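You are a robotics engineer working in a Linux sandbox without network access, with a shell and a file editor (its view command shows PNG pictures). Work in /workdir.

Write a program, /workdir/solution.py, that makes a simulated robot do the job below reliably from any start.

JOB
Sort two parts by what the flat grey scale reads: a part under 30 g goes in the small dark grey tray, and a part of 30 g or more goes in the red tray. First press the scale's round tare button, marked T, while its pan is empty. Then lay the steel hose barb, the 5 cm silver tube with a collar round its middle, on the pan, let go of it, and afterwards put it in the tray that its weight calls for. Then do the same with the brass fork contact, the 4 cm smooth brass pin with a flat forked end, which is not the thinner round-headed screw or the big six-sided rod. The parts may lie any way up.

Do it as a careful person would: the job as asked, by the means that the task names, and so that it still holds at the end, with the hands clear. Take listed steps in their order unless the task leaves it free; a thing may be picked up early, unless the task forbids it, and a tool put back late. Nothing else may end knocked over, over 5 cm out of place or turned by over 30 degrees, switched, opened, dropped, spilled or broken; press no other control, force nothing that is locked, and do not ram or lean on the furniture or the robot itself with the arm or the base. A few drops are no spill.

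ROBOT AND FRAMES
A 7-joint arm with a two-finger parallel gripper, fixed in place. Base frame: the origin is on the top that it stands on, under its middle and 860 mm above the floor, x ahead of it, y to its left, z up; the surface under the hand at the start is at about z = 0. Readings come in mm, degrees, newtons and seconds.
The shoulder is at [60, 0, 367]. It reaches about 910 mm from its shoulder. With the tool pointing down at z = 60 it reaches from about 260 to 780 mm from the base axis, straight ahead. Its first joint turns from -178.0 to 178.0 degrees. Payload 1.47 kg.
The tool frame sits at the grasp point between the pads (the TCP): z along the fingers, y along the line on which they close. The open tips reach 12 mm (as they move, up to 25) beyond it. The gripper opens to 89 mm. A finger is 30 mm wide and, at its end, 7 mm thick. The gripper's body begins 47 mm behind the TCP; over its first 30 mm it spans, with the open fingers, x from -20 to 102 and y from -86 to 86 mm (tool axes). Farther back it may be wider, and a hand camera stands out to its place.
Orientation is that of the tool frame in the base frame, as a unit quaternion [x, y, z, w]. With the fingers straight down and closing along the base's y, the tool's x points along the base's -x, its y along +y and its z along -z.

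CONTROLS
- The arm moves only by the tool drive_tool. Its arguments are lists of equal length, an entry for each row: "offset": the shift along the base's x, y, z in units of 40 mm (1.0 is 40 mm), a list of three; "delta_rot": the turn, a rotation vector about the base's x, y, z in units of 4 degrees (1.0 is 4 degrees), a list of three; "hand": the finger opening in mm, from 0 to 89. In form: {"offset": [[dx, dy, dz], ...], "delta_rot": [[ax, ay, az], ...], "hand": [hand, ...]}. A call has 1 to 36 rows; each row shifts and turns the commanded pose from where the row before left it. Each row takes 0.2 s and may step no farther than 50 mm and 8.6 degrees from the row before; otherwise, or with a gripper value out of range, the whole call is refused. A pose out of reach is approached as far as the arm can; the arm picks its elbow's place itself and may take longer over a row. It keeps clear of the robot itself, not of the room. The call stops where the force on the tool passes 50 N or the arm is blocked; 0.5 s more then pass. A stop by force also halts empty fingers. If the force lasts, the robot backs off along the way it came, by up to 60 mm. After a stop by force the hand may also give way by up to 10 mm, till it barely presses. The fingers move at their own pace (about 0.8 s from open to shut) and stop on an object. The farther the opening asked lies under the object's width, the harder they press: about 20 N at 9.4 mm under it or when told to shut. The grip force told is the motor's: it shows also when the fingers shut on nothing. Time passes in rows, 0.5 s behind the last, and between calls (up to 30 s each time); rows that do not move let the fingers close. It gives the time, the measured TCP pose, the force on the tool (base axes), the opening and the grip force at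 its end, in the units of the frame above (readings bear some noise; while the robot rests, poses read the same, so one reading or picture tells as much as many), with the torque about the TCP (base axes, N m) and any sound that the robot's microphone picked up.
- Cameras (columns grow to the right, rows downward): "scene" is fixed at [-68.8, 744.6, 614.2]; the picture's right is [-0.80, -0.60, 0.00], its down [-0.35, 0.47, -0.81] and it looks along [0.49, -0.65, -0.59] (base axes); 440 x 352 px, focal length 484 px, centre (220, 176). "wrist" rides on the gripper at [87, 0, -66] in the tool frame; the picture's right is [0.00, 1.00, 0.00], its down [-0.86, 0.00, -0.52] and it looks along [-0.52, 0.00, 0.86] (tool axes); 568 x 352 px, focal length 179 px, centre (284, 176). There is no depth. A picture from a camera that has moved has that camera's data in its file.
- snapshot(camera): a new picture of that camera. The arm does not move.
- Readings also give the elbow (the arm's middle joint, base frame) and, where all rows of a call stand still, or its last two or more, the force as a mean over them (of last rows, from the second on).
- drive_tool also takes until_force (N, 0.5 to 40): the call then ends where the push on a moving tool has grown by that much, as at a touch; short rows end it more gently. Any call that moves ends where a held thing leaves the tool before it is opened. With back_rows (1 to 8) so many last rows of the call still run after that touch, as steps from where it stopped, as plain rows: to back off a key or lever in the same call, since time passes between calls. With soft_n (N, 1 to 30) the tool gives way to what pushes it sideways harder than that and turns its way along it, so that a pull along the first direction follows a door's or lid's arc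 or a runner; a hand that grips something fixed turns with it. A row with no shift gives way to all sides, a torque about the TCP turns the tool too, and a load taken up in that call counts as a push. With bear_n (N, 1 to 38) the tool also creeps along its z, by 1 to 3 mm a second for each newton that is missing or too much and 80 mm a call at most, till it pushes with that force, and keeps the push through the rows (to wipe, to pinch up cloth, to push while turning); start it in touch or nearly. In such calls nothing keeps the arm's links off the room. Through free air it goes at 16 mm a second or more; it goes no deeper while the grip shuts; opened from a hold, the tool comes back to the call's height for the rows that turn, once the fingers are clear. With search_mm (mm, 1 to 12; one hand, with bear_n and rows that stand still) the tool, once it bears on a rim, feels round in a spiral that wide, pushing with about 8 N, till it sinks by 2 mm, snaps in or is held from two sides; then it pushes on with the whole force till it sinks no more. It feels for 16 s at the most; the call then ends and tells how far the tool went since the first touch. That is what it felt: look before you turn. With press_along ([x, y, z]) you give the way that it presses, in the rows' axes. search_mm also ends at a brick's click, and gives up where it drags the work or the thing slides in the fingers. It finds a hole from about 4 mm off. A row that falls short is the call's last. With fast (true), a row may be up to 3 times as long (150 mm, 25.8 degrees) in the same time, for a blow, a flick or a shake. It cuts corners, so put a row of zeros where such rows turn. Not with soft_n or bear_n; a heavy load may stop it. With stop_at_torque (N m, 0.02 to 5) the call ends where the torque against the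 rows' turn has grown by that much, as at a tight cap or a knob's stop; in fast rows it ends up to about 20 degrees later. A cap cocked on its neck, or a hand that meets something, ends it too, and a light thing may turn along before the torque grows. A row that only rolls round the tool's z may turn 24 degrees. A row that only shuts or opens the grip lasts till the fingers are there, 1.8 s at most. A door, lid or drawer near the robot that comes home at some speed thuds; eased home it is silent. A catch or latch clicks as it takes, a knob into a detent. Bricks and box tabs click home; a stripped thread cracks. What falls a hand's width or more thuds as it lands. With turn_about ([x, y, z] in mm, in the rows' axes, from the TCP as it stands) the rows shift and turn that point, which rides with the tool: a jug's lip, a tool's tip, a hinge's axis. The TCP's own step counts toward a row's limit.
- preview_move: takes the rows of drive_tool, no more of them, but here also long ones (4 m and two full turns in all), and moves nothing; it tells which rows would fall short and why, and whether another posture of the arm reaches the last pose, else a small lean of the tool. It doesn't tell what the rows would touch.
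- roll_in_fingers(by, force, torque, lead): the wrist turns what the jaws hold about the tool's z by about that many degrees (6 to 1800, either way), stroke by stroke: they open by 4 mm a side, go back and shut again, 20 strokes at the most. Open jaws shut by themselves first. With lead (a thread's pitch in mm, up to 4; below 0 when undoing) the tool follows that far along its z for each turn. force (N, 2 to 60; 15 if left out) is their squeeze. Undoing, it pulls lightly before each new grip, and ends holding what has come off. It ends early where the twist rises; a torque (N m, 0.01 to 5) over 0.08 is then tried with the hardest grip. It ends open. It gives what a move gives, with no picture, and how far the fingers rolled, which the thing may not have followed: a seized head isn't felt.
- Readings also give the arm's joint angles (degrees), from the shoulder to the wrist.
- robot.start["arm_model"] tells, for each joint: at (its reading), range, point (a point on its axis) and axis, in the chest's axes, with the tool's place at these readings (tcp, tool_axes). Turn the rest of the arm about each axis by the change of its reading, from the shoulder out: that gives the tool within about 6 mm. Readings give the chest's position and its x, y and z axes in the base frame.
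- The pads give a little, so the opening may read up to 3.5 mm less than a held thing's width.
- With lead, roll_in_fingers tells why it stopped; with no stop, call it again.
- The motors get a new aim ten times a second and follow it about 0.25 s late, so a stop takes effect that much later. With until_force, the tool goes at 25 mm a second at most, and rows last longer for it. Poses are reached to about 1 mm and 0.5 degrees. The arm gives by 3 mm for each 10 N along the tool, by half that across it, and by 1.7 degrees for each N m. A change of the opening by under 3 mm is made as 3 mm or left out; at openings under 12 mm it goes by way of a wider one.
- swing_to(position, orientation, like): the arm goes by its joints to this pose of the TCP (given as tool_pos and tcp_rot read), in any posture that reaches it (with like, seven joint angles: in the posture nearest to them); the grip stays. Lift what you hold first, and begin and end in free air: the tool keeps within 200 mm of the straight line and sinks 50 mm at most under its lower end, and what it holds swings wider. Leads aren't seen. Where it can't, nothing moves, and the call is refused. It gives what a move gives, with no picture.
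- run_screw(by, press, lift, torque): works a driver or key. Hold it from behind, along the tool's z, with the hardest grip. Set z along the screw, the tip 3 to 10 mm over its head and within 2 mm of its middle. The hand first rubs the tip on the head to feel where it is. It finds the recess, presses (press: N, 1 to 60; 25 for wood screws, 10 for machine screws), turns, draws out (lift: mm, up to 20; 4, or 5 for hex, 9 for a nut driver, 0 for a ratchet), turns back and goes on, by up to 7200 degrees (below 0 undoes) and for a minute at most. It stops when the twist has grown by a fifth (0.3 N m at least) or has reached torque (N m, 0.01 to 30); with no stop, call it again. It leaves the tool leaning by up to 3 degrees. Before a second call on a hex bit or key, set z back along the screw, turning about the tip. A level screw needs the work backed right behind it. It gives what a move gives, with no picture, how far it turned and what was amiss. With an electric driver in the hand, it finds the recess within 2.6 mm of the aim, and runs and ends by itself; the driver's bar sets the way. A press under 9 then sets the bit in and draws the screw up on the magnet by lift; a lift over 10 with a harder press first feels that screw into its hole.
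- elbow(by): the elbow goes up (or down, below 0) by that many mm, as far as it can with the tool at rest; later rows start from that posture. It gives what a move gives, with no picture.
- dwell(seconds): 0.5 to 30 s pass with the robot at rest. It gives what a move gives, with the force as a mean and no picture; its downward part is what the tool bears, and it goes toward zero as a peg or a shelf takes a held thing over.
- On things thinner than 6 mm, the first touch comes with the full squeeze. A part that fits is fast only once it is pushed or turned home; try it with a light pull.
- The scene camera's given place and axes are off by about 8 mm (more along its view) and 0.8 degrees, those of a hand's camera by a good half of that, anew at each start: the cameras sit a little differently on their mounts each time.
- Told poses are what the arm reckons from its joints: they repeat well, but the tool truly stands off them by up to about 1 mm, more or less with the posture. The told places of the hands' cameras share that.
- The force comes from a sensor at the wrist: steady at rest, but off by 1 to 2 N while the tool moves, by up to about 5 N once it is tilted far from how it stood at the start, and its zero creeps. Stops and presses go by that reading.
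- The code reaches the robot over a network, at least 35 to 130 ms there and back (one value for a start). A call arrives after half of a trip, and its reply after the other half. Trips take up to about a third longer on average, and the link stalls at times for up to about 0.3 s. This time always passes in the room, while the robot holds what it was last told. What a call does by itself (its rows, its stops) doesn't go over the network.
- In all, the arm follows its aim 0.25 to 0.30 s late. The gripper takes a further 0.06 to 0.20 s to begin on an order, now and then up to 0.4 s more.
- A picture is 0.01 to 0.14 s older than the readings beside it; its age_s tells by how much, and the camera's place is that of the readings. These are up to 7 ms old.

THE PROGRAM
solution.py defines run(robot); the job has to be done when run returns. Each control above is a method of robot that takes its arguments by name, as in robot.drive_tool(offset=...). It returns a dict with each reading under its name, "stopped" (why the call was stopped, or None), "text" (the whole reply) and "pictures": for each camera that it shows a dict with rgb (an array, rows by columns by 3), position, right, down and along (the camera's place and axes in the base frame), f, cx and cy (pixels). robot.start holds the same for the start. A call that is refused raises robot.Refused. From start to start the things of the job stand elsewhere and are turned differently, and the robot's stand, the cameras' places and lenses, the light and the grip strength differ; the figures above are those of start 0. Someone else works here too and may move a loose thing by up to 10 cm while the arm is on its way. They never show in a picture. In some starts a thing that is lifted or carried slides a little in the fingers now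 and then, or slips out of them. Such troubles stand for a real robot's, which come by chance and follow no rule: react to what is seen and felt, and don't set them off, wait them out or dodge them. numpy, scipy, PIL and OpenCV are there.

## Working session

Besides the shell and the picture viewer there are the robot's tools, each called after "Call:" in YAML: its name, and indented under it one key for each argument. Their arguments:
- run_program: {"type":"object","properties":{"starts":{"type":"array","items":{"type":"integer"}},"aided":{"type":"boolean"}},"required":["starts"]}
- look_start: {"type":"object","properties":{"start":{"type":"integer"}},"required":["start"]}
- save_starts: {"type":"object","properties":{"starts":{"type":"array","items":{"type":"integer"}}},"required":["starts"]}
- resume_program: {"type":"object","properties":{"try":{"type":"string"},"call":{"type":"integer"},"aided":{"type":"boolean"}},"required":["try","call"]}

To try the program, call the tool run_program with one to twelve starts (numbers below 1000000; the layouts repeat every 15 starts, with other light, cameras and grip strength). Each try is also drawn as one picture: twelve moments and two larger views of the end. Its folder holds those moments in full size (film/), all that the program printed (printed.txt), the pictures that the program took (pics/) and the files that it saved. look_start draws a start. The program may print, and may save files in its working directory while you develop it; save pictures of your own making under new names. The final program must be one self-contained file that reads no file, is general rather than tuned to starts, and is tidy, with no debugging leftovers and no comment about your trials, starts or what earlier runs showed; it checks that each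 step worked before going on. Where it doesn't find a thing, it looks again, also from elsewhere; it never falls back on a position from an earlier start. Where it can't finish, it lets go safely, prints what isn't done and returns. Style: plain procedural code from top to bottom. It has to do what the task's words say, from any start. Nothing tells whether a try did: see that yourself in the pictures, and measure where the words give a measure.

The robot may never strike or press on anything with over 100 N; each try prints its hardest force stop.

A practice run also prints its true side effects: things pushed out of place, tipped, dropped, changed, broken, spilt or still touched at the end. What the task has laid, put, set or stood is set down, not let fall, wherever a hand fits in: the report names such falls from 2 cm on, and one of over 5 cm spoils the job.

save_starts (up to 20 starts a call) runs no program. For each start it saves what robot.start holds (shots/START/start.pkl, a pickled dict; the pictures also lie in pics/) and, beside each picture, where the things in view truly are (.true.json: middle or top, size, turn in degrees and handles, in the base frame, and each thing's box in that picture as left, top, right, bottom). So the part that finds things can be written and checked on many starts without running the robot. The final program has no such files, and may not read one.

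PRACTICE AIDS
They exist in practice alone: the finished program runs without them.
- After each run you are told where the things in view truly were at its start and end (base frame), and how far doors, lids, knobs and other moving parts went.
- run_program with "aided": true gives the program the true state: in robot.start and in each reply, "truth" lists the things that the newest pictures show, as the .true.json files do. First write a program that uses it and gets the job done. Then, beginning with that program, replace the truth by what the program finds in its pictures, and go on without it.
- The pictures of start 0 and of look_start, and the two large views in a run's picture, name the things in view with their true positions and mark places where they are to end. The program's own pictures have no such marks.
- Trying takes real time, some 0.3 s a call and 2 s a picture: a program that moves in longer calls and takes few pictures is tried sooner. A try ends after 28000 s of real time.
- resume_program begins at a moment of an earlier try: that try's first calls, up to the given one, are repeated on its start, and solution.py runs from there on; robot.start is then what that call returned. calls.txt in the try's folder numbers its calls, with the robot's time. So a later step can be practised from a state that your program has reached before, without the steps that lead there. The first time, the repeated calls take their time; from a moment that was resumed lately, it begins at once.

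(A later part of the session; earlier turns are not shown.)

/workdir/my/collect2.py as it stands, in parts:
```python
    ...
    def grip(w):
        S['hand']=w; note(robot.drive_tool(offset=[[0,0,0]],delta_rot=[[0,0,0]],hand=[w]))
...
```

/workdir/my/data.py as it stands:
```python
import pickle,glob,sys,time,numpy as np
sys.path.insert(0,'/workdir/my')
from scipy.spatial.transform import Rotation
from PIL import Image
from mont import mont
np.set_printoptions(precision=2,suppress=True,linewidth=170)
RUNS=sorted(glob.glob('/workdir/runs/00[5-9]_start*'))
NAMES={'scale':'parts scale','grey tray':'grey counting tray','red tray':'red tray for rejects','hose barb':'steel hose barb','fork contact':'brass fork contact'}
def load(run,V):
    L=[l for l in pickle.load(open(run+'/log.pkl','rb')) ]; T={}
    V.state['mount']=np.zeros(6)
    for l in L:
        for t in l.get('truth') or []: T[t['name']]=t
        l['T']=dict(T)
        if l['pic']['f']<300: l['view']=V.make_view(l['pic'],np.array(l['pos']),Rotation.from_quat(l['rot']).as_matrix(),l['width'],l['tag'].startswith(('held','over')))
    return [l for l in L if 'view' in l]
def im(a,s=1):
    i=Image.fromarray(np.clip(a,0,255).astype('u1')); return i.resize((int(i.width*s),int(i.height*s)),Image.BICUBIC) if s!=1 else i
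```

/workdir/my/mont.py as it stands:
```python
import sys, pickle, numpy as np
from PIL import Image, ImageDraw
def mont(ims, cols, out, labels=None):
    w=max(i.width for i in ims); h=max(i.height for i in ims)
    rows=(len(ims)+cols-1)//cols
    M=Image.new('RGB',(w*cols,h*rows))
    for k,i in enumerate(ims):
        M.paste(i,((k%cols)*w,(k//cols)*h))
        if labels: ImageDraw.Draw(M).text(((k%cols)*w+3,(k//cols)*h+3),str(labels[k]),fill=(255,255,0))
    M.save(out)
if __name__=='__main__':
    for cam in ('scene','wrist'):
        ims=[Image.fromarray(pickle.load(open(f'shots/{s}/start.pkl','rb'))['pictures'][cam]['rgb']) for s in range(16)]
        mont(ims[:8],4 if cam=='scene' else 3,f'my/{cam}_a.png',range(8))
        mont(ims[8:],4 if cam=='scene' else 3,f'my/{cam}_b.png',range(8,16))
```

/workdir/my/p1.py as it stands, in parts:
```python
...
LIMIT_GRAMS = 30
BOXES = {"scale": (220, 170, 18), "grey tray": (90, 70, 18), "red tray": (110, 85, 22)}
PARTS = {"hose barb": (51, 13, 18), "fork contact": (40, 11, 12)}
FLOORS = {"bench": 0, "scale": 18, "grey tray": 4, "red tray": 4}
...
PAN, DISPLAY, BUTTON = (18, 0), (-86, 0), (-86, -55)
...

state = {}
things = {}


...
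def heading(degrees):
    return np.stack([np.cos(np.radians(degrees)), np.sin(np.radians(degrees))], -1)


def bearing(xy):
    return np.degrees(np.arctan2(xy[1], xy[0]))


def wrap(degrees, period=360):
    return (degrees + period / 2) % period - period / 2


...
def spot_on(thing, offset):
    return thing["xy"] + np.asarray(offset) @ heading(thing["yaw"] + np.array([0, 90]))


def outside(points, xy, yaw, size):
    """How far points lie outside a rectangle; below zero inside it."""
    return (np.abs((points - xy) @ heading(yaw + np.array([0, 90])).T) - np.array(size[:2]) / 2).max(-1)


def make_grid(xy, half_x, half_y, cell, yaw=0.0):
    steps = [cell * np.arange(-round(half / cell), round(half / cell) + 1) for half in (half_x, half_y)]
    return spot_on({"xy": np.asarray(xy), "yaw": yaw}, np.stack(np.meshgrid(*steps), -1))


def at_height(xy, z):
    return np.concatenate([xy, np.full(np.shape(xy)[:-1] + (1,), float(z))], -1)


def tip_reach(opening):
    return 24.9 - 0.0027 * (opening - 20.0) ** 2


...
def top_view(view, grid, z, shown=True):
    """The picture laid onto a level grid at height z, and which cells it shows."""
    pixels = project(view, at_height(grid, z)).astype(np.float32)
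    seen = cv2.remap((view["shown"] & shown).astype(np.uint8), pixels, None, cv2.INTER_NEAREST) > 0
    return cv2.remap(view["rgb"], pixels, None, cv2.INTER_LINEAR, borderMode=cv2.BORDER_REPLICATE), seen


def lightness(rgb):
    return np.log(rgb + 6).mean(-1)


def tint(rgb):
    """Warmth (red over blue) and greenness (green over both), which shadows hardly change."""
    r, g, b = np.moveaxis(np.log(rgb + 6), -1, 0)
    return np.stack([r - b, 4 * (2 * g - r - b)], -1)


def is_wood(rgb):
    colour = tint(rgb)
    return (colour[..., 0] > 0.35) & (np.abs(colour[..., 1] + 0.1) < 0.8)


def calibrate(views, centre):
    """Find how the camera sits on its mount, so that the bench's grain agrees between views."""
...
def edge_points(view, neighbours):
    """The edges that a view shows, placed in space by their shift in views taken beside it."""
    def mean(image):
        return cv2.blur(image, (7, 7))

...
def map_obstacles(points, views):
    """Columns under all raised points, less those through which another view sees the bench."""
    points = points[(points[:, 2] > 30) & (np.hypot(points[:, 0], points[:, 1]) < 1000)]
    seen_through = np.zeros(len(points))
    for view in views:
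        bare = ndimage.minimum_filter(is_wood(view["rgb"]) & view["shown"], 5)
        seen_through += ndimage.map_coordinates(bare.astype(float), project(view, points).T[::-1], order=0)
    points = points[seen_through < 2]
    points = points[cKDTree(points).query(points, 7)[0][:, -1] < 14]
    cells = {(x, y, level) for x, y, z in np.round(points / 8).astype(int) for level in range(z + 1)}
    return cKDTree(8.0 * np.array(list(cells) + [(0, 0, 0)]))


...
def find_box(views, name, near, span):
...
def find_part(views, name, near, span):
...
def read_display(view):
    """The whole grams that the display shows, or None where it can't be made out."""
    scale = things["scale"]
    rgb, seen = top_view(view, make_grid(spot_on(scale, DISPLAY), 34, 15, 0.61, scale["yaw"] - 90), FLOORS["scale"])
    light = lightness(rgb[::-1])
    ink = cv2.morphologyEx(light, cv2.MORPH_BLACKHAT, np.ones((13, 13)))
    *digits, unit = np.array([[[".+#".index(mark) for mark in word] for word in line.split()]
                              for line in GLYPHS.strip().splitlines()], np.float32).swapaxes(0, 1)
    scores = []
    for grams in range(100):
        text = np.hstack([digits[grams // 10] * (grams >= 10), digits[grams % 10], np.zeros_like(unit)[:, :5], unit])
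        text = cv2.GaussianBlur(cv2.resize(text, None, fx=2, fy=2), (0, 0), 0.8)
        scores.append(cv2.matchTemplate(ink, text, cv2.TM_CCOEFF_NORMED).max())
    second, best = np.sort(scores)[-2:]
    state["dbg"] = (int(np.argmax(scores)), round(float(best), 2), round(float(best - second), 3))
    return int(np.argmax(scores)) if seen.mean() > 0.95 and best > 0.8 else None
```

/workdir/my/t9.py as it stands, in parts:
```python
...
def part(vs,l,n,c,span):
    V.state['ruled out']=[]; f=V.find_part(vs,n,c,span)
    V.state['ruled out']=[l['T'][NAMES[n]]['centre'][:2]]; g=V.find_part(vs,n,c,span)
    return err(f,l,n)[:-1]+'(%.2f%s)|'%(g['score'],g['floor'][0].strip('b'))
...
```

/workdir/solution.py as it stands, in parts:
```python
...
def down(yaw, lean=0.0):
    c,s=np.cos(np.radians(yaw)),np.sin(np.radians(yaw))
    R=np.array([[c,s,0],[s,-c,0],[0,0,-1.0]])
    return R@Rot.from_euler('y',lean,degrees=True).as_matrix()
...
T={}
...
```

View /workdir/my/v.png

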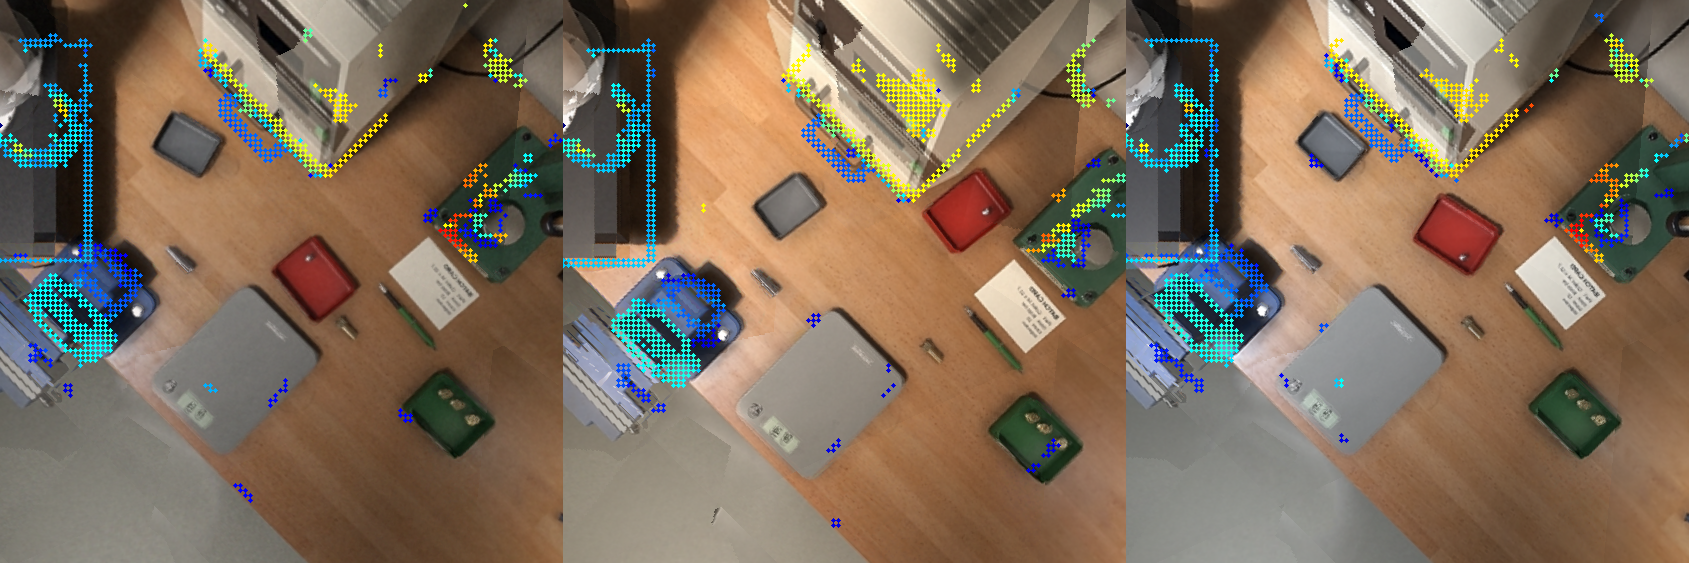

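```bash
cd /workdir/my; python3 - <<'E'
s=open('p1.py').read()
s=s.replace('''    points = points[(points[:, 2] > 30) & (np.hypot(points[:, 0], points[:, 1]) < 1000)]
''','''    scale = things["scale"]
    points = points[(points[:, 2] > 40) & (np.hypot(points[:, 0], points[:, 1]) < 1000)]
    points = points[outside(points[:, :2], scale["xy"], scale["yaw"], BOXES["scale"]) > 10]
''')
s=s.replace('''    state["dbg"] = (int(np.argmax(scores)), round(float(best), 2), round(float(best - second), 3))
''','').replace('''    second, best = np.sort(scores)[-2:]
''','').replace("if seen.mean() > 0.95 and best > 0.8 else None","if seen[10:-10, 10:-10].all() and max(scores) > 0.78 else None").replace("DISPLAY), 34, 15, 0.61","DISPLAY), 36, 17, 0.61")
s=s.replace('''
state = {}
''','''# The least score at which a thing counts as found where it wasn't known to be.
SURE = {"scale": 0.42, "grey tray": 0.42, "red tray": 0.42, "hose barb": 0.57, "fork contact": 0.48}
CAMERA = np.array([87, 0, -66])
# The hand and wrist as balls: the middle in the tool's axes, and the radius.
HAND = np.array([(0, -12, 8, 20), (0, 12, 8, 20), (0, -26, -24, 26), (0, 26, -24, 26), (0, -32, -80, 45),
                 (0, 32, -80, 45), (80, -20, -72, 32), (80, 20, -72, 32), (45, 0, -90, 42), (0, 0, -135, 55),
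                 (0, 0, -195, 58), (0, 0, -255, 60), (0, 0, -315, 65)])
# At this height a held part passes over the trays and hasn't far to fall.
CARRY_Z = 68

state = {}
''')
s+='''

def find(views, name, near, span):
    return (find_box if name in BOXES else find_part)(views, name, near, span)


def free_room(view, name, floor, centre):
    """A function that tells how far points on a floor lie from walls and from other things."""
    grid = make_grid(centre, 90, 90, 1)
    rgb, seen = top_view(view, grid, FLOORS[floor] + 5)
    free = np.ones_like(seen)
    for other, thing in things.items():
        out = outside(grid, thing["xy"], thing["yaw"], {**BOXES, **PARTS}[other])
        if other == name:
            seen &= (out > 4) | (state["held"] == name)
        else:
            free &= out < -3 if other == floor else out > 0
    colour = tint(cv2.blur(rgb, (3, 3)))
    if (free & seen).any():
        odd = seen & (np.linalg.norm(colour - np.median(colour[free & seen], 0), axis=-1) > 1.1)
        free &= ~ndimage.binary_opening(odd, iterations=2)
    room = ndimage.distance_transform_edt(free) - ndimage.distance_transform_edt(~free)
    return lambda points: ndimage.map_coordinates(room, (points - grid[0, 0]).T[::-1], order=1, mode="nearest")
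'''
open('p1.py','w').write(s)
E
cat > p2.py <<'E'


# Moving

def tool_axes(yaw, lean=0):
    """The tool pointing down with its camera toward yaw, leaned so that the camera looks more downward."""
    return Rotation.from_euler("ZXY", [yaw, 180, lean], degrees=True).as_matrix()


def hand_pose(xy, z, yaw):
    """A pose of the downward tool, with its yaw counted within the wrist's range."""
    return np.array([xy[0], xy[1], z, bearing(xy) + wrap(yaw - bearing(xy))], float)


def tool_now():
    return np.array(state["reply"]["tool_pos"], float), Rotation.from_quat(state["reply"]["tcp_rot"]).as_matrix()


def pose_now():
    position, axes = tool_now()
    return hand_pose(position, position[2], bearing(axes[:, 1]) + 90)


def note(reply, guarded=False):
    """Keep the newest readings, and raise if the held part is gone or the arm was stopped."""
    state["reply"] = reply
    name = state["held"]
    if name and reply["width"] < 6:
        state["held"] = None
        things[name] = dict(things[name], xy=pose_now()[:2], sure=False)
        raise RuntimeError(f"the {name} slipped out of the fingers")
    if reply["stopped"] and not guarded:
        raise RuntimeError(f"the arm was stopped: {reply['stopped']}")
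    return reply


def drive(robot, goal, step=35, **guard):
    """Go straight to a pose of the downward tool."""
    start = pose_now()
    rows = int(np.clip(np.ceil(max(np.linalg.norm((goal - start)[:3]) / step, abs(goal[3] - start[3]) / 7.5)), 1, 36))
    axes = [tool_now()[1]] + [tool_axes(yaw) for yaw in np.linspace(start[3], goal[3], rows + 1)[1:]]
    turns = np.array([Rotation.from_matrix(b @ a.T).as_rotvec(degrees=True) for a, b in zip(axes, axes[1:])])
    turns *= np.minimum(1, 8.5 / (np.linalg.norm(turns, axis=1, keepdims=True) + 1e-9))
    return note(robot.drive_tool(offset=[((goal - start)[:3] / rows / 40).tolist()] * rows, delta_rot=(turns / 4).tolist(),
                                 hand=[state["opening"]] * rows, **guard), bool(guard))


def shift(robot, by):
    """Shift the tool without turning it."""
    rows = int(np.ceil(np.linalg.norm(by) / 40 + 1e-6))
    return note(robot.drive_tool(offset=[(np.array(by) / rows / 40).tolist()] * rows, delta_rot=[[0, 0, 0]] * rows,
                                 hand=[state["opening"]] * rows))


def set_fingers(robot, opening):
    state["opening"] = float(opening)
    return shift(robot, (0, 0, 0))["width"]


def swing(robot, camera, yaw, lean):
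    """Bring the camera to a high place, with the elbow up."""
    axes = tool_axes(yaw, lean)
    position = camera - axes @ CAMERA
    note(robot.swing_to(position=position.tolist(), orientation=Rotation.from_matrix(axes).as_quat().tolist(),
                        like=[bearing(position), 0, 0, 130, 0, 50, wrap(bearing(position) - yaw)]))


def clearance(poses):
    """How far the hand keeps from the mapped obstacles and from the ends of its reach, up to 40 mm."""
    poses = np.atleast_2d(poses)
    ahead, across = heading(poses[:, None, 3]), heading(poses[:, None, 3] + 90)
    balls = np.dstack([poses[:, None, :2] + HAND[:, :1] * ahead + HAND[:, 1:2] * across, poses[:, None, 2] - HAND[:, 2]])
    gap = (state["obstacles"].query(balls, distance_upper_bound=110)[0] - HAND[:, 3]).min(1)
    radius = np.hypot(poses[:, 0], poses[:, 1])
    return np.minimum(np.minimum(gap, 40), np.minimum(radius - 245, 795 - radius))


def awkwardness(poses):
    """A cost for poses that come near obstacles, wind up the wrist or need a long turn."""
    poses = np.atleast_2d(poses)
    wound = np.abs(poses[:, 3] - bearing(poses.T))
    return (0.25 * (40 - clearance(poses)) ** 2 / 2 + 0.5 * np.maximum(wound - 120, 0) + 10 * np.maximum(wound - 155, 0)
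            + 0.03 * np.abs(poses[:, 3] - pose_now()[3]))


def travel(robot, goal):
    """Go to a pose by the shortest way that keeps clear, round obstacles rather than over them."""
    start = pose_now()
    middle = (start + goal)[:2] / 2
    vias = [middle, start[:2], goal[:2]] + [middle + r * heading(a) for r in (70, 140) for a in range(0, 360, 45)]
    routes = []
    for rise in (0, 70, 150, 240):
        z = max(start[2], goal[2]) + rise
        for via in vias:
            for yaw in ((start[3] + goal[3]) / 2, start[3], goal[3]):
                route = np.array([start, [*start[:2], z, start[3]], [*via, z, yaw], [*goal[:2], z, goal[3]], goal])
                lengths = np.linalg.norm(np.diff(route, axis=0), axis=1)
                gaps = [clearance(np.linspace(a, b, int(n / 15) + 2)) for a, b, n in zip(route, route[1:], lengths)]
                tight = sum(n * np.mean(np.maximum(30 - gap, 0) ** 2) for n, gap in zip(lengths, gaps))
                routes.append((lengths.sum() + 2 * rise + tight / 20 + 0.01 * len(routes), route, gaps))
        if min(cost for cost, _, _ in routes) < 4 * (rise + 70):
            break
    _, route, gaps = min(routes, key=lambda entry: entry[0])
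    if np.allclose(route[2], (route[1] + route[3]) / 2):
        route, gaps = route[[0, 1, 3, 4]], [gaps[0], np.r_[gaps[1], gaps[2]], gaps[3]]
    for pose, gap in zip(route[1:], gaps):
        if np.abs(pose - pose_now()).max() > 2:
            guard = {"until_force": 8} if gap.min() < 12 else {}
            if drive(robot, pose, 25 if state["held"] else 35, **guard)["stopped"]:
                raise RuntimeError("something is in the hand's way")


def descend(robot, z, step, force):
    """Go straight down to z or to a touch; tell the height reached."""
    goal = state["over"].copy()
    goal[2] = z
    return drive(robot, goal, step, until_force=force)["tool_pos"][2]


def hover(robot, pose, z):
    state["over"] = np.array([pose[0], pose[1], z, pose[3]])
    travel(robot, state["over"])


def rise(robot, z):
    height = z - pose_now()[2]
    if height > 2:
        shift(robot, (0, 0, height))


# Looking

def take_picture(robot):
    note(robot.dwell(seconds=0.5))
    picture = robot.snapshot(camera="wrist")["pictures"]["wrist"]
    return make_view(picture, *tool_now(), state["reply"]["width"], state["held"])


def look_at(robot, xy, z, slant, yaw=None):
    """Take a picture of a spot from a clear pose at about height z, if possible with the camera toward yaw."""
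    poses = np.array([hand_pose(xy + (slant * (height - CAMERA[2]) - CAMERA[0]) * heading(turn), height, turn)
                      for height in z + np.array([0, 40, 90, 150]) for turn in range(0, 360, 15)])
    cost = awkwardness(poses) + 0.6 * (poses[:, 2] - z) + 0.1 * np.linalg.norm(poses[:, :2] - state["centre"], axis=1)
    if yaw is not None:
        cost += 0.4 * np.abs(wrap(poses[:, 3] - yaw))
    travel(robot, poses[cost.argmin()])
    return take_picture(robot)


def find_workplace(robot):
    """Look round from high up, first where the fixed camera points, till the scale is in sight."""
    scene = robot.start["pictures"]["scene"]
    place, along = np.array(scene["position"]), np.array(scene["along"])
    for turn in (0, 45, -45, 90, -90):
        way = bearing(place - along * place[2] / along[2]) + turn
        swing(robot, at_height(420 * heading(way), 480), way, 42)
        view = take_picture(robot)
        wood = view["rgb"][is_wood(view["rgb"]) & view["shown"]]
        if len(wood) < 5000:
            continue
        state["grey"] = np.median(tint(wood), 0) - (0.59, 0.05)
        state["light"] = np.percentile(lightness(wood), 75)
        scale, tray = [find_box([view], name, 550 * heading(way), 350) for name in ("scale", "red tray")]
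        if scale["score"] > SURE["scale"]:
            middle = 2 * scale["xy"] + tray["xy"] * (tray["score"] > SURE["red tray"])
            state["centre"] = 500 * heading(bearing(middle))
            return
    raise RuntimeError("the scale was not found")


def survey(robot):
    """See the workplace from four sides, fit the camera, find the scale and trays and map the obstacles."""
    rise(robot, 300)
    centre = state["centre"]
    outward, sideways = heading(bearing(centre) + np.array([0, 90]))
    stations = []
    for out, side, turn in ((-20, 130, -90), (70, -20, -30), (-30, -130, 30), (-90, 10, 100)):
        swing(robot, at_height(centre + out * outward + side * sideways, 470), bearing(centre) + turn, 20)
        stations.append([take_picture(robot)])
        for step in (outward, sideways - outward):
            shift(robot, at_height(40 * step, 0))
            stations[-1].append(take_picture(robot))
    swing(robot, at_height(centre, 370), bearing(centre), 0)
    views = [station[0] for station in stations]
    for _ in range(2):
        calibrate(views, centre)
    for name in BOXES:
        things[name] = find_box(views, name, centre, 400)
    points = np.concatenate([edge_points(view, neighbours) for view, *neighbours in stations])
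    state["obstacles"] = map_obstacles(points, views)
    return views


def is_same(found, known, slack):
    return (found["score"] > 0.35 and np.linalg.norm(found["xy"] - known["xy"]) < slack
            and abs(wrap(found["yaw"] - known["yaw"], 180)) < 15)


def look_for(robot, name):
    """Look for a thing round its last known place, each time from higher up and from another side."""
    low = 190 if name == "scale" else CARRY_Z if state["held"] else 130
    yaw, misses = None, 0
    for _ in range(6):
        known = things[name]
        view = look_at(robot, known["xy"], low + (0, 60, 140)[misses], (0.2, 0.45, 0.3)[misses], yaw)
        found = find([view], name, known["xy"], 130)
        if found["score"] > SURE[name] or known.get("sure") and is_same(found, known, 12):
            things[name] = dict(found, sure=True)
            if np.linalg.norm(found["xy"] - known["xy"]) < 30:
                return view
            yaw, misses = None, 0
        elif misses == 2:
            break
        else:
            yaw, misses = pose_now()[3] + 120, misses + 1
    return None


def locate(robot, name):
    """Find a thing afresh, near where it was or else anywhere; return the close view that shows it."""
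    state["ruled out"] = []
    view = look_for(robot, name)
    if view is None:
        views = survey(robot)
        for _ in range(3 if name in PARTS else 1):
            things[name] = find(views, name, state["centre"], 350)
            view = look_for(robot, name)
            if view is not None:
                break
            state["ruled out"].append(things[name]["xy"])
        else:
            raise LookupError(f"the {name} was not found")
    return view


def still_there(robot, name, slack):
    return is_same(find([take_picture(robot)], name, things[name]["xy"], 60), things[name], slack)


def read_scale(robot):
    """Read the display from one side after another, till two readings agree."""
    readings = []
    for _ in range(2):
        for turn, slant in ((180, 0.1), (180, 0.45), (270, 0.45), (0, 0.45), (90, 0.45)):
            scale = things["scale"]
            grams = read_display(look_at(robot, spot_on(scale, DISPLAY), 110, slant, scale["yaw"] + turn))
            if grams is not None and grams in readings:
                return grams
            readings.append(grams)
        locate(robot, "scale")
    raise RuntimeError("the display could not be read")


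# The job

def tare(robot):
    """Press the tare button with the shut fingers till it clicks, and see that the scale reads zero."""
    for force in (4, 6, 9):
        view = locate(robot, "scale")
        for name in PARTS:
            found = find_part([view], name, spot_on(things["scale"], PAN), 60)
            if found["floor"] == "scale" and found["score"] > SURE[name]:
                raise RuntimeError(f"the pan is not empty: the {name} lies on it")
        button = spot_on(things["scale"], BUTTON)
        poses = np.array([hand_pose(button, FLOORS["scale"] + tip_reach(0), yaw) for yaw in range(0, 360, 15)])
        pose = poses[awkwardness(poses).argmin()]
        hover(robot, pose, CARRY_Z)
        descend(robot, pose[2] + 10, 4, force)
        descend(robot, pose[2] - 3, 1, force)
        clicked = "click" in state["reply"]["text"]
        rise(robot, CARRY_Z)
        if clicked and read_scale(robot) == 0:
            return
    raise RuntimeError("the tare button did not take")


def outline(pose, half_x, inner_y, outer_y):
    """Points that cover two strips, one on each side of the tool's middle."""
    local = [(x, side * y) for x in np.linspace(-half_x, half_x, 5) for y in (inner_y, outer_y) for side in (-1, 1)]
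    return spot_on({"xy": pose[:2], "yaw": pose[3]}, local)


def plan_grip(view, name):
    """The pose, opening and width of the best grip: across the part, or by its ends if that leaves no room."""
    part, (length, _, thickness) = things[name], PARTS[name]
    room = free_room(view, name, part["floor"], part["xy"])
    grips = []
    for turn, width, spare, cost in ((0, thickness, 22, 0), (0, thickness, 13, 6), (0, thickness, 8, 20), (90, length, 14, 40)):
        for yaw in part["yaw"] + turn + np.array([0, 180]):
            for along in (0, -7, 7):
                pose = hand_pose(part["xy"] + along * heading(yaw), FLOORS[part["floor"]] + tip_reach(width) + 1.8, yaw)
                half = (width + spare) / 2
                gap = room(outline(pose, 15, half, half + 9)).min()
                missed = sum(np.abs(pose - other).max() < 10 for other in state["missed"])
                total = cost + abs(along) + 12 * max(4 - gap, 0) + 50 * missed + awkwardness(pose)[0]
                grips.append((total, pose, width + spare, width))
    return min(grips, key=lambda grip: grip[0])[1:]


def pick_up(robot, name, view):
    pose, opening, width = plan_grip(view, name)
    state["opening"] = float(opening)
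    hover(robot, pose, pose[2] + 50)
    if not still_there(robot, name, 8):
        raise RuntimeError(f"the {name} is no longer where it was")
    set_fingers(robot, opening)
    if descend(robot, pose[2], 3, 4) > pose[2] + 3:
        state["missed"].append(pose)
        raise RuntimeError(f"the fingers met something on the way down to the {name}")
    if not width - 7.5 < set_fingers(robot, 0) < width + 4 or state["reply"]["width"] < 7:
        state["missed"].append(pose)
        set_fingers(robot, opening)
        raise RuntimeError(f"the fingers did not close on the {name}")
    state.update(held=name, origin=pose, over_floor=pose_now()[2] - FLOORS[things[name]["floor"]],
                 turned=things[name]["yaw"] - pose[3])
    drive(robot, np.array([*pose[:2], CARRY_Z, pose[3]]), 10)


def plan_place(view, floor):
    """The pose at which the held part and the opening fingers have the most room in a tray."""
    name, tray = state["held"], things[floor]
    room = free_room(view, name, floor, tray["xy"])
    poses = np.array([hand_pose(xy, FLOORS[floor] + state["over_floor"], tray["yaw"] + turn)
                      for xy in make_grid(tray["xy"], 24, 16, 4, tray["yaw"]).reshape(-1, 2) for turn in range(0, 360, 15)])
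    half = state["reply"]["width"] / 2
    gaps = np.array([room(np.concatenate([outline(pose, 15, half, half + 15),
                                          outline(pose + (0, 0, 0, state["turned"]), PARTS[name][0] / 2, 0, 8)])).min()
                     for pose in poses])
    return poses[(awkwardness(poses) + 1.5 * np.maximum(16 - gaps, 0) ** 2).argmin()]


def let_go(robot, rest):
    """Lower the held part till it rests, with the tool at about that height, and open the fingers."""
    descend(robot, rest + 8, 3, 4)
    if not any(descend(robot, rest - 4, 1, force) < rest + slack for force, slack in ((2, 2), (3, 5), (7, 10))):
        raise RuntimeError("the part met something on the way down")
    name, state["held"] = state["held"], None
    things[name] = dict(things[name], xy=state["over"][:2], yaw=state["over"][3] + state["turned"], sure=True)
    shift(robot, (0, 0, 1.5))
    set_fingers(robot, state["reply"]["width"] + 12)
    drive(robot, state["over"] + (0, 0, 20, 0), 10)


def set_down(robot, floor):
    if floor == "scale":
        poses = np.array([hand_pose(spot_on(things[floor], PAN), FLOORS[floor] + state["over_floor"], yaw)
                          for yaw in things[floor]["yaw"] + np.arange(0, 360, 15)])
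        pose = poses[(awkwardness(poses) + 0.3 * np.abs(poses[:, 3] - bearing(poses.T))).argmin()]
    else:
        pose = plan_place(locate(robot, floor), floor)
    hover(robot, pose, CARRY_Z)
    if not still_there(robot, floor, 35 if floor == "scale" else 8):
        if floor == "scale":
            locate(robot, floor)
        raise RuntimeError(f"the {floor} is no longer where it was")
    let_go(robot, pose[2])


def sort_part(robot, name):
    """Weigh a part and lay it in its tray, deciding each step from where the part is seen to be."""
    tray, laid = None, False
    for _ in range(14):
        try:
            if not state["held"]:
                view = locate(robot, name)
                if things[name]["floor"] == tray:
                    return tray
                on_pan = outside(things[name]["xy"], spot_on(things["scale"], PAN), things["scale"]["yaw"], (90, 90)) < 0
                if tray is None and laid and on_pan:
                    grams = read_scale(robot)
                    laid = False
                    if grams == 0:
                        raise RuntimeError("the scale shows no weight")
                    tray = "grey tray" if grams < LIMIT_GRAMS else "red tray"
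                    print(f"The {name} weighs {grams} g.")
                pick_up(robot, name, view)
            set_down(robot, tray or "scale")
            laid = True
        except RuntimeError as trouble:
            print(f"Trying again: {trouble}.")
            rise(robot, CARRY_Z)
    raise LookupError(f"too many tries with the {name}")


def withdraw(robot):
    """Put back what is still held and take the hand up, clear of everything."""
    if state["held"]:
        hover(robot, state["origin"], CARRY_Z)
        let_go(robot, state["origin"][2])
    if "obstacles" in state:
        travel(robot, hand_pose(state["centre"], 260, bearing(state["centre"])))


def run(robot):
    things.clear()
    state.clear()
    state.update({"reply": robot.start, "mount": np.zeros(6), "opening": 0.0, "held": None, "missed": [], "ruled out": []})
    to_do = ["tare the scale"] + [f"weigh and sort the {name}" for name in PARTS]
    try:
        rise(robot, 340)
        find_workplace(robot)
        views = survey(robot)
        for name in PARTS:
            things[name] = find_part(views, name, state["centre"], 350)
        tare(robot)
        to_do.pop(0)
        for name in PARTS:
            print(f"The {name} lies in the {sort_part(robot, name)}.")
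            to_do.pop(0)
    except (RuntimeError, LookupError, robot.Refused) as trouble:
        print(f"Stopped: {trouble}. Not done: {'; '.join(to_do)}.")
    try:
        withdraw(robot)
    except (RuntimeError, robot.Refused) as trouble:
        print(f"The hand could not withdraw: {trouble}.")
E
cat > dev.py <<'E'


# ---- development logging (not part of the final program)
import pickle as _pk, time as _tm
_LOG = []
_OUT = []
def _say(*a):
    _OUT.append('%6.1f ' % state["reply"].get("time", 0) + ' '.join(str(x) for x in a))
_note = note
def note(reply, guarded=False):
    state["reply"] = reply
    _say('  at', reply["tool_pos"], 'yaw %.0f' % pose_now()[3], 'w', reply["width"], 'F', reply["contact_force"], 'J', [round(j) for j in reply["joint angles"]], 'STOP ' + str(reply["stopped"]) if reply["stopped"] else '', [l for l in reply["text"].splitlines() if 'heard' in l] or '')
    return _note(reply, guarded)
_make_view = make_view
def make_view(picture, position, axes, opening, holding):
    _LOG.append(dict(pic=picture, pos=position, axes=axes, width=opening, held=holding, things={k: dict(v) for k, v in things.items()}, st={k: state.get(k) for k in ('mount', 'grey', 'light', 'centre')}))
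    _say('picture', len(_LOG) - 1)
    return _make_view(picture, position, axes, opening, holding)
def _wrap(name):
    f = globals()[name]
    def g(*a, **k):
        t = _tm.process_time()
        r = f(*a, **k)
        txt = r
        if isinstance(r, dict): txt = '%.2f %s %.0f %s' % (r["score"], np.round(r["xy"], 1), r["yaw"], r.get("floor", ""))
        _say(name.upper(), [x for x in a if isinstance(x, str)], txt, '(%.1fs)' % (_tm.process_time() - t))
        return r
    globals()[name] = g
for _n in ('find_box', 'find_part', 'read_display', 'plan_grip', 'plan_place'): _wrap(_n)
_drive = drive
def drive(robot, goal, step=35, **guard):
    _say('drive', np.round(goal, 1), guard or '', 'clear %.0f' % clearance(np.linspace(pose_now(), goal, 12)).min())
    return _drive(robot, goal, step, **guard)
_print = print
def print(*a):
    _say('PRINT', *a); _print(*a)
_run = run
def run(robot):
    _LOG.clear(); _OUT.clear()
    try:
        _run(robot)
    finally:
        open('trace.txt', 'w').write('\n'.join(_OUT))
        _pk.dump((_LOG, state["obstacles"].data if "obstacles" in state else None), open('log2.pkl', 'wb'))
        _print('time', state["reply"].get("time"), 'pictures', len(_LOG))
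E
cat > build.sh <<'E'
cd /workdir/my; cat p1.py p2.py > sol.py
if [ "$1" = final ]; then cp sol.py ../solution.py; else cat sol.py dev.py > ../solution.py; fi
python3 -c "import ast;ast.parse(open('/workdir/solution.py').read())"; wc -l sol.py
E
sh build.sh; python3 - <<'E'
import sys; sys.path.insert(0,'/workdir/my')
import sol, base, numpy as np
print(np.abs(sol.tool_axes(40,20)-base.down(40,20)).max(), sol.wrap(sol.bearing(sol.tool_axes(40,20)[:,1])+90))
E
```

```text
808 sol.py
2.220446049250313e-16 40.0
```

Call:
run_program:
  starts: [0]

```text
start 0: the program ran to its end; ended at 349 s after 183 calls; force stops 0; side effects: none; picture: runs/010_start0/film.png
truly, at the start (base frame, mm): parts scale tare button middle [310.0, 446.0, 19.0], slid to -0.0 (shut 0.0, open 2.0); steel hose barb middle [322.0, 251.0, 9.0], turned -135.0 degrees; parts scale pan top [423.0, 412.0, 18.0], turned -135.0 degrees; count tray top [384.0, 67.0, 4.0], turned -98.0 degrees; brass fork contact middle [587.0, 361.0, 6.0], turned -135.0 degrees; reject tray top [561.0, 249.0, 4.0], turned 123.0 degrees; vice jaw middle [148.0, 347.0, 70.0], slid to 0.0 (shut 0.0, open 80.0); vice screw bar middle [95.0, 400.0, 46.0], turned to 0.0 degrees (shut 0.0, open 200.0); parts scale middle [410.0, 424.0, 9.0], turned -135.0 degrees; heat dial of the dryer middle [427.0, 1.0, 155.0], turned to -90.0 degrees (shut -90.0, open 90.0); threaded nickel sleeve middle [528.0, 263.0, 12.0], turned 143.0 degrees; grey counting tray middle [384.0, 67.0, 9.0], turned -98.0 degrees; start key of the dryer middle [386.0, -54.0, 152.0], slid to -0.0 (shut 0.0, open 2.0); red tray for rejects middle [561.0, 249.0, 11.0], turned 123.0 degrees; drawer of the parts dryer middle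 [479.0, -6.0, 59.0], slid to 0.0 (shut 0.0, open 160.0)
truly, at the end (base frame, mm): parts scale tare button middle [310.0, 446.0, 19.0], slid to -0.0 (shut 0.0, open 2.0); steel hose barb middle [253.0, 206.0, 9.0], turned -63.0 degrees; parts scale pan top [423.0, 412.0, 18.0], turned -135.0 degrees; count tray top [384.0, 67.0, 4.0], turned -98.0 degrees; brass fork contact middle [587.0, 361.0, 6.0], turned -135.0 degrees; reject tray top [561.0, 249.0, 4.0], turned 123.0 degrees; parts scale middle [410.0, 424.0, 9.0], turned -135.0 degrees; power switch of the dryer middle [532.0, 97.0, 150.0], turned to 9.0 degrees (shut 9.0, open -9.0); threaded nickel sleeve middle [528.0, 263.0, 12.0], turned 143.0 degrees; vice jaw middle [148.0, 347.0, 70.0], slid to 0.0 (shut 0.0, open 80.0); red tray for rejects middle [561.0, 249.0, 11.0], turned 123.0 degrees; heat dial of the dryer middle [427.0, 1.0, 155.0], turned to -90.0 degrees (shut -90.0, open 90.0); grey counting tray middle [384.0, 67.0, 9.0], turned -98.0 degrees; vice screw bar middle [95.0, 400.0, 46.0], turned to 0.0 degrees (shut 0.0, open 200.0); start key of the dryer middle [386.0, -54.0, 152.0], slid to -0.0 (shut 0.0, open 2.0); drawer of the parts dryer middle [479.0, -6.0, 59.0], slid to 0.0 (shut 0.0, open 160.0)
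truly, parts that move: parts scale tare button slides from 0 (shut) to 2 (open) mm: -0 at the start, -0 to 1.4 on the way, -0 at the end; vice jaw slides from 0 (shut) to 80 (open) mm: 0 at the start, 0 to 0 on the way, 0 at the end; vice screw bar turns from 0 (shut) to 200 (open) degrees: 0 at the start, 0 to 0 on the way, 0 at the end; heat dial of the dryer turns from -90 (shut) to 90 (open) degrees: -90 at the start, -90 to -90 on the way, -90 at the end; start key of the dryer slides from 0 (shut) to 2 (open) mm: -0 at the start, -0 to -0 on the way, -0 at the end; drawer of the parts dryer slides from 0 (shut) to 160 (open) mm: 0 at the start, 0 to 0 on the way, 0 at the end; lever of the compression tester turns from 0 (shut) to 110 (open) degrees: -0 at the start, -0 to -0 on the way, -0 at the end; zero key of the tester slides from 0 (shut) to 2 (open) mm: -0 at the start, -0 to -0 on the way, -0 at the end
Trying again: the hose barb is no longer where it was.
Trying again: the hose barb is no longer where it was.
Trying again: the hose barb is no longer where it was.
Trying again: the hose barb is no longer where it was.
Trying again: the hose barb is no longer where it was.
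Trying again: the hose barb is no longer where it was.
Trying again: the hose barb is no longer where it was.
Trying again: the hose barb is no longer where it was.
Trying again: the hose barb is no longer where it was.
Trying again: the hose barb is no longer where it was.
Trying again: the hose barb is no longer where it was.
Trying again: the hose barb is no longer where it was.
Trying again: the hose barb is no longer where it was.
Trying again: the hose barb is no longer where it was.
Stopped: too many tries with the hose barb. Not done: weigh and sort the hose barb; weigh and sort the fork contact.
time 348.6 pictures 46
```

```bash
cd /workdir; cut -c1-170 runs/010_start0/trace.txt | sed -n '1,8p;40,130p'
```

```text
   1.4   at [288.8, 301.1, 340.1] yaw 180 w 0.0 F [0.0, -0.2, 0.0] J [45, -18, 7, 133, 3, 65, -129]  
   5.1   at [394.4, 63.7, 373.0] yaw 9 w 0.0 F [0.2, 0.1, -0.3] J [21, -61, -12, 171, -25, 29, 20]  
   6.1   at [394.5, 63.9, 373.1] yaw 9 w 0.0 F [0.1, 0.1, -0.1] J [21, -61, -12, 171, -25, 29, 19]  
   6.1 picture 0
   6.1 FIND_BOX ['scale'] 0.80 [412.9 429.6] 315  (0.2s)
   6.1 FIND_BOX ['red tray'] 0.82 [567.9 253. ] 123  (0.1s)
   9.6   at [256.7, 447.9, 378.0] yaw -51 w 0.0 F [0.3, -0.2, 0.1] J [62, 12, 13, 94, -19, 87, 130]  
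  10.7   at [257.0, 447.6, 378.1] yaw -51 w 0.0 F [0.2, 0.0, 0.2] J [62, 12, 13, 94, -19, 87, 130]  
  37.8   at [333.2, 255.7, 378.4] yaw 138 w 0.0 F [-0.2, -0.1, 0.1] J [47, -17, -13, 127, 16, 76, -109]  
  38.8   at [333.7, 255.6, 378.3] yaw 138 w 0.0 F [-0.3, -0.1, 0.1] J [46, -17, -13, 126, 16, 76, -109]  
  38.8 picture 12
  41.9   at [322.3, 257.5, 303.7] yaw 39 w 0.0 F [-0.1, -0.2, 0.3] J [44, -18, 1, 140, 0, 58, 6]  
  41.9 FIND_BOX ['scale'] 0.80 [407.5 423.5] 315  (0.2s)
  41.9 FIND_BOX ['grey tray'] 0.73 [385.8  66.9] 80  (0.1s)
  41.9 FIND_BOX ['red tray'] 0.86 [560.8 248.5] 123  (0.1s)
  41.9 FIND_PART ['hose barb'] 0.68 [320.8 250.9] 45 bench (0.5s)
  41.9 FIND_PART ['fork contact'] 0.70 [585.8 360.9] 46 bench (0.4s)
  41.9 drive [389.6 392.5 303.7  60. ]  clear 40
  47.6   at [390.2, 393.3, 303.7] yaw 60 w 0.0 F [0.0, 0.1, 0.3] J [46, 10, 4, 109, -1, 62, -9]  
  47.6 drive [389.6 392.5 190.   60. ]  clear 40
  49.0   at [389.8, 391.8, 190.7] yaw 60 w 0.0 F [0.0, 0.2, 0.2] J [46, 18, 4, 117, -2, 45, -9]  
  50.0   at [389.5, 391.4, 190.2] yaw 60 w 0.0 F [-0.1, 0.1, 0.2] J [46, 18, 4, 117, -2, 44, -9]  
  50.0 picture 13
  50.0 FIND_BOX ['scale'] 0.78 [407.5 425.2] 315  (0.2s)
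  50.0 FIND_PART ['hose barb'] 0.00 [469.2 365.5] 45 scale (0.1s)
  50.0 FIND_PART ['fork contact'] -0.01 [357.2 472.5] 116 scale (0.1s)
  50.0 drive [348.6 419.3 190.2 -45. ]  clear 40
  54.2   at [349.1, 420.1, 190.2] yaw -45 w 0.0 F [0.0, 0.1, 0.3] J [65, 18, -10, 118, 4, 44, 98]  
  54.2 drive [307.8 447.1 190.2 -45. ] {'until_force': 8} clear 8
  56.8   at [307.8, 447.0, 190.3] yaw -45 w 0.0 F [0.0, 0.0, 0.0] J [69, 18, -8, 118, 4, 44, 104]  
  56.8 drive [307.8 447.1  68.  -45. ] {'until_force': 8} clear -20
  62.3   at [307.4, 447.0, 67.8] yaw -45 w 0.0 F [0.0, 0.1, 0.3] J [67, 34, -6, 119, 7, 28, 101]  
  62.3 drive [307.8 447.1  51.8 -45. ] {'until_force': 4} clear -20
  63.7   at [308.4, 447.5, 52.0] yaw -45 w 0.0 F [0.0, -0.1, 0.1] J [66, 36, -5, 118, 8, 26, 100]  
  63.7 drive [307.8 447.1  38.8 -45. ] {'until_force': 4} clear -20
  67.0   at [308.0, 447.4, 43.4] yaw -45 w 0.0 F [-0.2, -0.4, 2.1] J [67, 38, -6, 117, 7, 25, 101] STOP stopped in row 13: the force on the tool changed by as much as was
  68.0   at [307.9, 447.0, 67.5] yaw -45 w 0.0 F [-0.1, 0.0, 0.1] J [68, 34, -6, 118, 7, 28, 102]  
  68.0 drive [307.9 447.  200.  -45.2] {'until_force': 8} clear -20
  74.0   at [307.9, 447.4, 200.1] yaw -45 w 0.0 F [-0.1, -0.3, 0.0] J [69, 18, -8, 117, 3, 46, 104]  
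  74.0 drive [348.6 445.2 200.  -45.2] {'until_force': 8} clear 11
  76.2   at [349.2, 445.1, 200.4] yaw -45 w 0.0 F [0.0, -0.1, 0.1] J [65, 21, -9, 112, 5, 47, 99]  
  76.2 drive [389.4 443.3 200.  135. ]  clear 34
  81.9   at [389.0, 442.9, 200.6] yaw 135 w 0.0 F [-0.1, 0.1, 0.3] J [37, 25, 18, 107, -10, 50, -74]  
  82.9   at [389.0, 442.7, 200.4] yaw 135 w 0.0 F [0.1, 0.1, 0.2] J [37, 25, 18, 107, -10, 50, -74]  
  82.9 picture 14
  82.9 READ_DISPLAY [] 0 (0.1s)
  82.9 drive [363.  514.3 200.4  60. ]  clear 28
  85.8   at [362.4, 514.6, 200.2] yaw 60 w 0.0 F [-0.1, 0.0, 0.2] J [54, 32, 7, 95, -4, 53, 2]  
  86.9   at [362.8, 514.1, 200.1] yaw 60 w 0.0 F [0.0, -0.1, 0.1] J [54, 32, 7, 95, -4, 53, 2]  
  86.9 picture 15
  86.9 READ_DISPLAY [] 0 (0.0s)
  86.9 drive [412.  420.  200.1 105. ]  clear 34
  88.9   at [411.7, 420.2, 199.6] yaw 105 w 0.0 F [-0.3, 0.2, 0.5] J [37, 24, 14, 108, -7, 48, -50]  
  88.9 drive [362.2 227.  200.1 150. ]  clear 40
  90.9   at [362.2, 226.7, 200.9] yaw 150 w 0.0 F [-0.2, -0.3, 0.0] J [22, -6, 15, 146, 2, 39, -115]  
  90.9 drive [362.2 227.  130.  150. ]  clear 40
  92.3   at [362.2, 227.0, 130.0] yaw 150 w 0.0 F [-0.1, 0.0, 0.1] J [22, 7, 14, 148, -4, 26, -110]  
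  93.3   at [362.2, 227.0, 130.1] yaw 150 w 0.0 F [-0.1, 0.1, 0.0] J [22, 7, 14, 148, -4, 26, -110]  
  93.3 picture 16
  93.3 FIND_PART ['hose barb'] 0.80 [321.8 250.9] 45 bench (0.3s)
  93.3 PLAN_GRIP ['hose barb'] (array([326.76753178, 245.91794798,  24.1053    , -45.        ]), 65, 51) (0.0s)
  93.3 drive [326.8 245.9 130.1 -45. ]  clear 40
  99.8   at [327.4, 246.8, 129.8] yaw -45 w 65.3 F [-0.1, 0.0, 0.1] J [39, 4, 4, 151, -1, 25, 88]  
  99.8 drive [326.8 245.9  74.1 -45. ]  clear 40
 100.8   at [325.9, 245.9, 74.1] yaw -45 w 65.3 F [-0.1, 0.0, 0.0] J [44, 16, -1, 151, 1, 14, 87]  
 101.8   at [326.0, 245.7, 74.4] yaw -45 w 65.3 F [0.1, 0.2, 0.0] J [44, 16, -1, 151, 1, 14, 87]  
 101.8 picture 17
 101.8 FIND_PART ['hose barb'] 0.29 [268.8 196.9] 22 bench (0.1s)
 101.8 PRINT Trying again: the hose barb is no longer where it was.
 101.8 drive [326.  245.7 130.  -44.9]  clear 40
 103.0   at [326.0, 245.6, 129.8] yaw -45 w 65.3 F [0.0, 0.1, 0.0] J [44, 4, -1, 151, 0, 25, 88]  
 103.0 drive [309.4 297.  130.  -75. ]  clear 40
 104.6   at [310.0, 297.5, 130.3] yaw -75 w 65.3 F [0.1, 0.1, 0.0] J [50, 8, 0, 146, 1, 26, 124]  
 105.8   at [310.0, 297.1, 130.2] yaw -75 w 65.3 F [0.0, -0.1, 0.0] J [50, 8, 0, 146, 1, 26, 124]  
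 105.8 picture 18
 105.8 FIND_PART ['hose barb'] 0.48 [250.8 208.9] 33 bench (0.3s)
 105.8 drive [310.  297.1 190.  -74.9]  clear 40
 107.2   at [309.5, 296.5, 189.6] yaw -75 w 65.3 F [0.0, 0.0, 0.1] J [50, -2, 0, 145, 0, 37, 125]  
 107.2 drive [341.8 270.8 190.   45. ]  clear 40
 111.0   at [342.3, 271.4, 189.4] yaw 45 w 65.3 F [-0.2, 0.0, -0.1] J [47, -1, -3, 144, 0, 38, -1]  
 112.1   at [341.9, 271.6, 189.5] yaw 45 w 65.3 F [-0.2, -0.1, 0.0] J [47, -1, -3, 144, 0, 38, 0]  
 112.1 picture 19
 112.1 FIND_PART ['hose barb'] 0.68 [249.8 204.9] 26 bench (0.3s)
 112.1 drive [291.2 181.  189.5 150. ]  clear 40
 116.3   at [291.0, 181.8, 189.2] yaw 150 w 65.3 F [0.2, 0.3, 0.0] J [54, -21, -18, 163, -10, 38, -105]  
 116.3 drive [291.2 181.  130.  150. ]  clear 40
 117.5   at [291.1, 180.0, 130.3] yaw 150 w 65.3 F [0.0, 0.0, 0.3] J [56, -8, -20, 165, -7, 22, -107]  
 118.6   at [291.3, 180.1, 130.5] yaw 150 w 65.3 F [-0.1, -0.1, 0.2] J [56, -8, -20, 165, -7, 22, -107]  
 118.6 picture 20
 118.6 FIND_PART ['hose barb'] 0.80 [253.8 206.9] 26 bench (0.2s)
 118.6 PLAN_GRIP ['hose barb'] (array([256.88638234, 200.57613713,  24.1053    , -64.        ]), 65, 51) (0.0s)
 118.6 drive [256.9 200.6 130.5 -64. ]  clear 40
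 125.3   at [257.3, 200.9, 130.2] yaw -64 w 65.3 F [0.0, 0.2, 0.0] J [31, -10, 16, 167, 7, 23, 105]  
 125.3 drive [256.9 200.6  74.1 -64. ]  clear 37
 126.5   at [255.9, 200.4, 74.2] yaw -64 w 65.3 F [-0.1, 0.1, 0.2] J [30, 7, 12, 166, -14, 7, 120]  
 127.5   at [255.9, 200.2, 74.3] yaw -64 w 65.3 F [0.0, 0.1, 0.0] J [30, 7, 12, 166, -14, 7, 120]  
 127.5 picture 21
 127.5 FIND_PART ['hose barb'] 0.25 [266.8 218.9] 123 bench (0.1s)
 127.5 PRINT Trying again: the hose barb is no longer where it was.
```

```bash
cd /workdir/my; cat > show.py <<'E'
from data import *
L,_=pickle.load(open(glob.glob('/workdir/runs/'+sys.argv[1]+'/log2.pkl')[0],'rb'))
ks=[int(k) for k in sys.argv[2:]]
mont([im(L[k]['pic']['rgb']) for k in ks],3,'v.png',ks)
E
python3 show.py 010_start0 0 13 16 17 18 19
```

```text
(no output)
```

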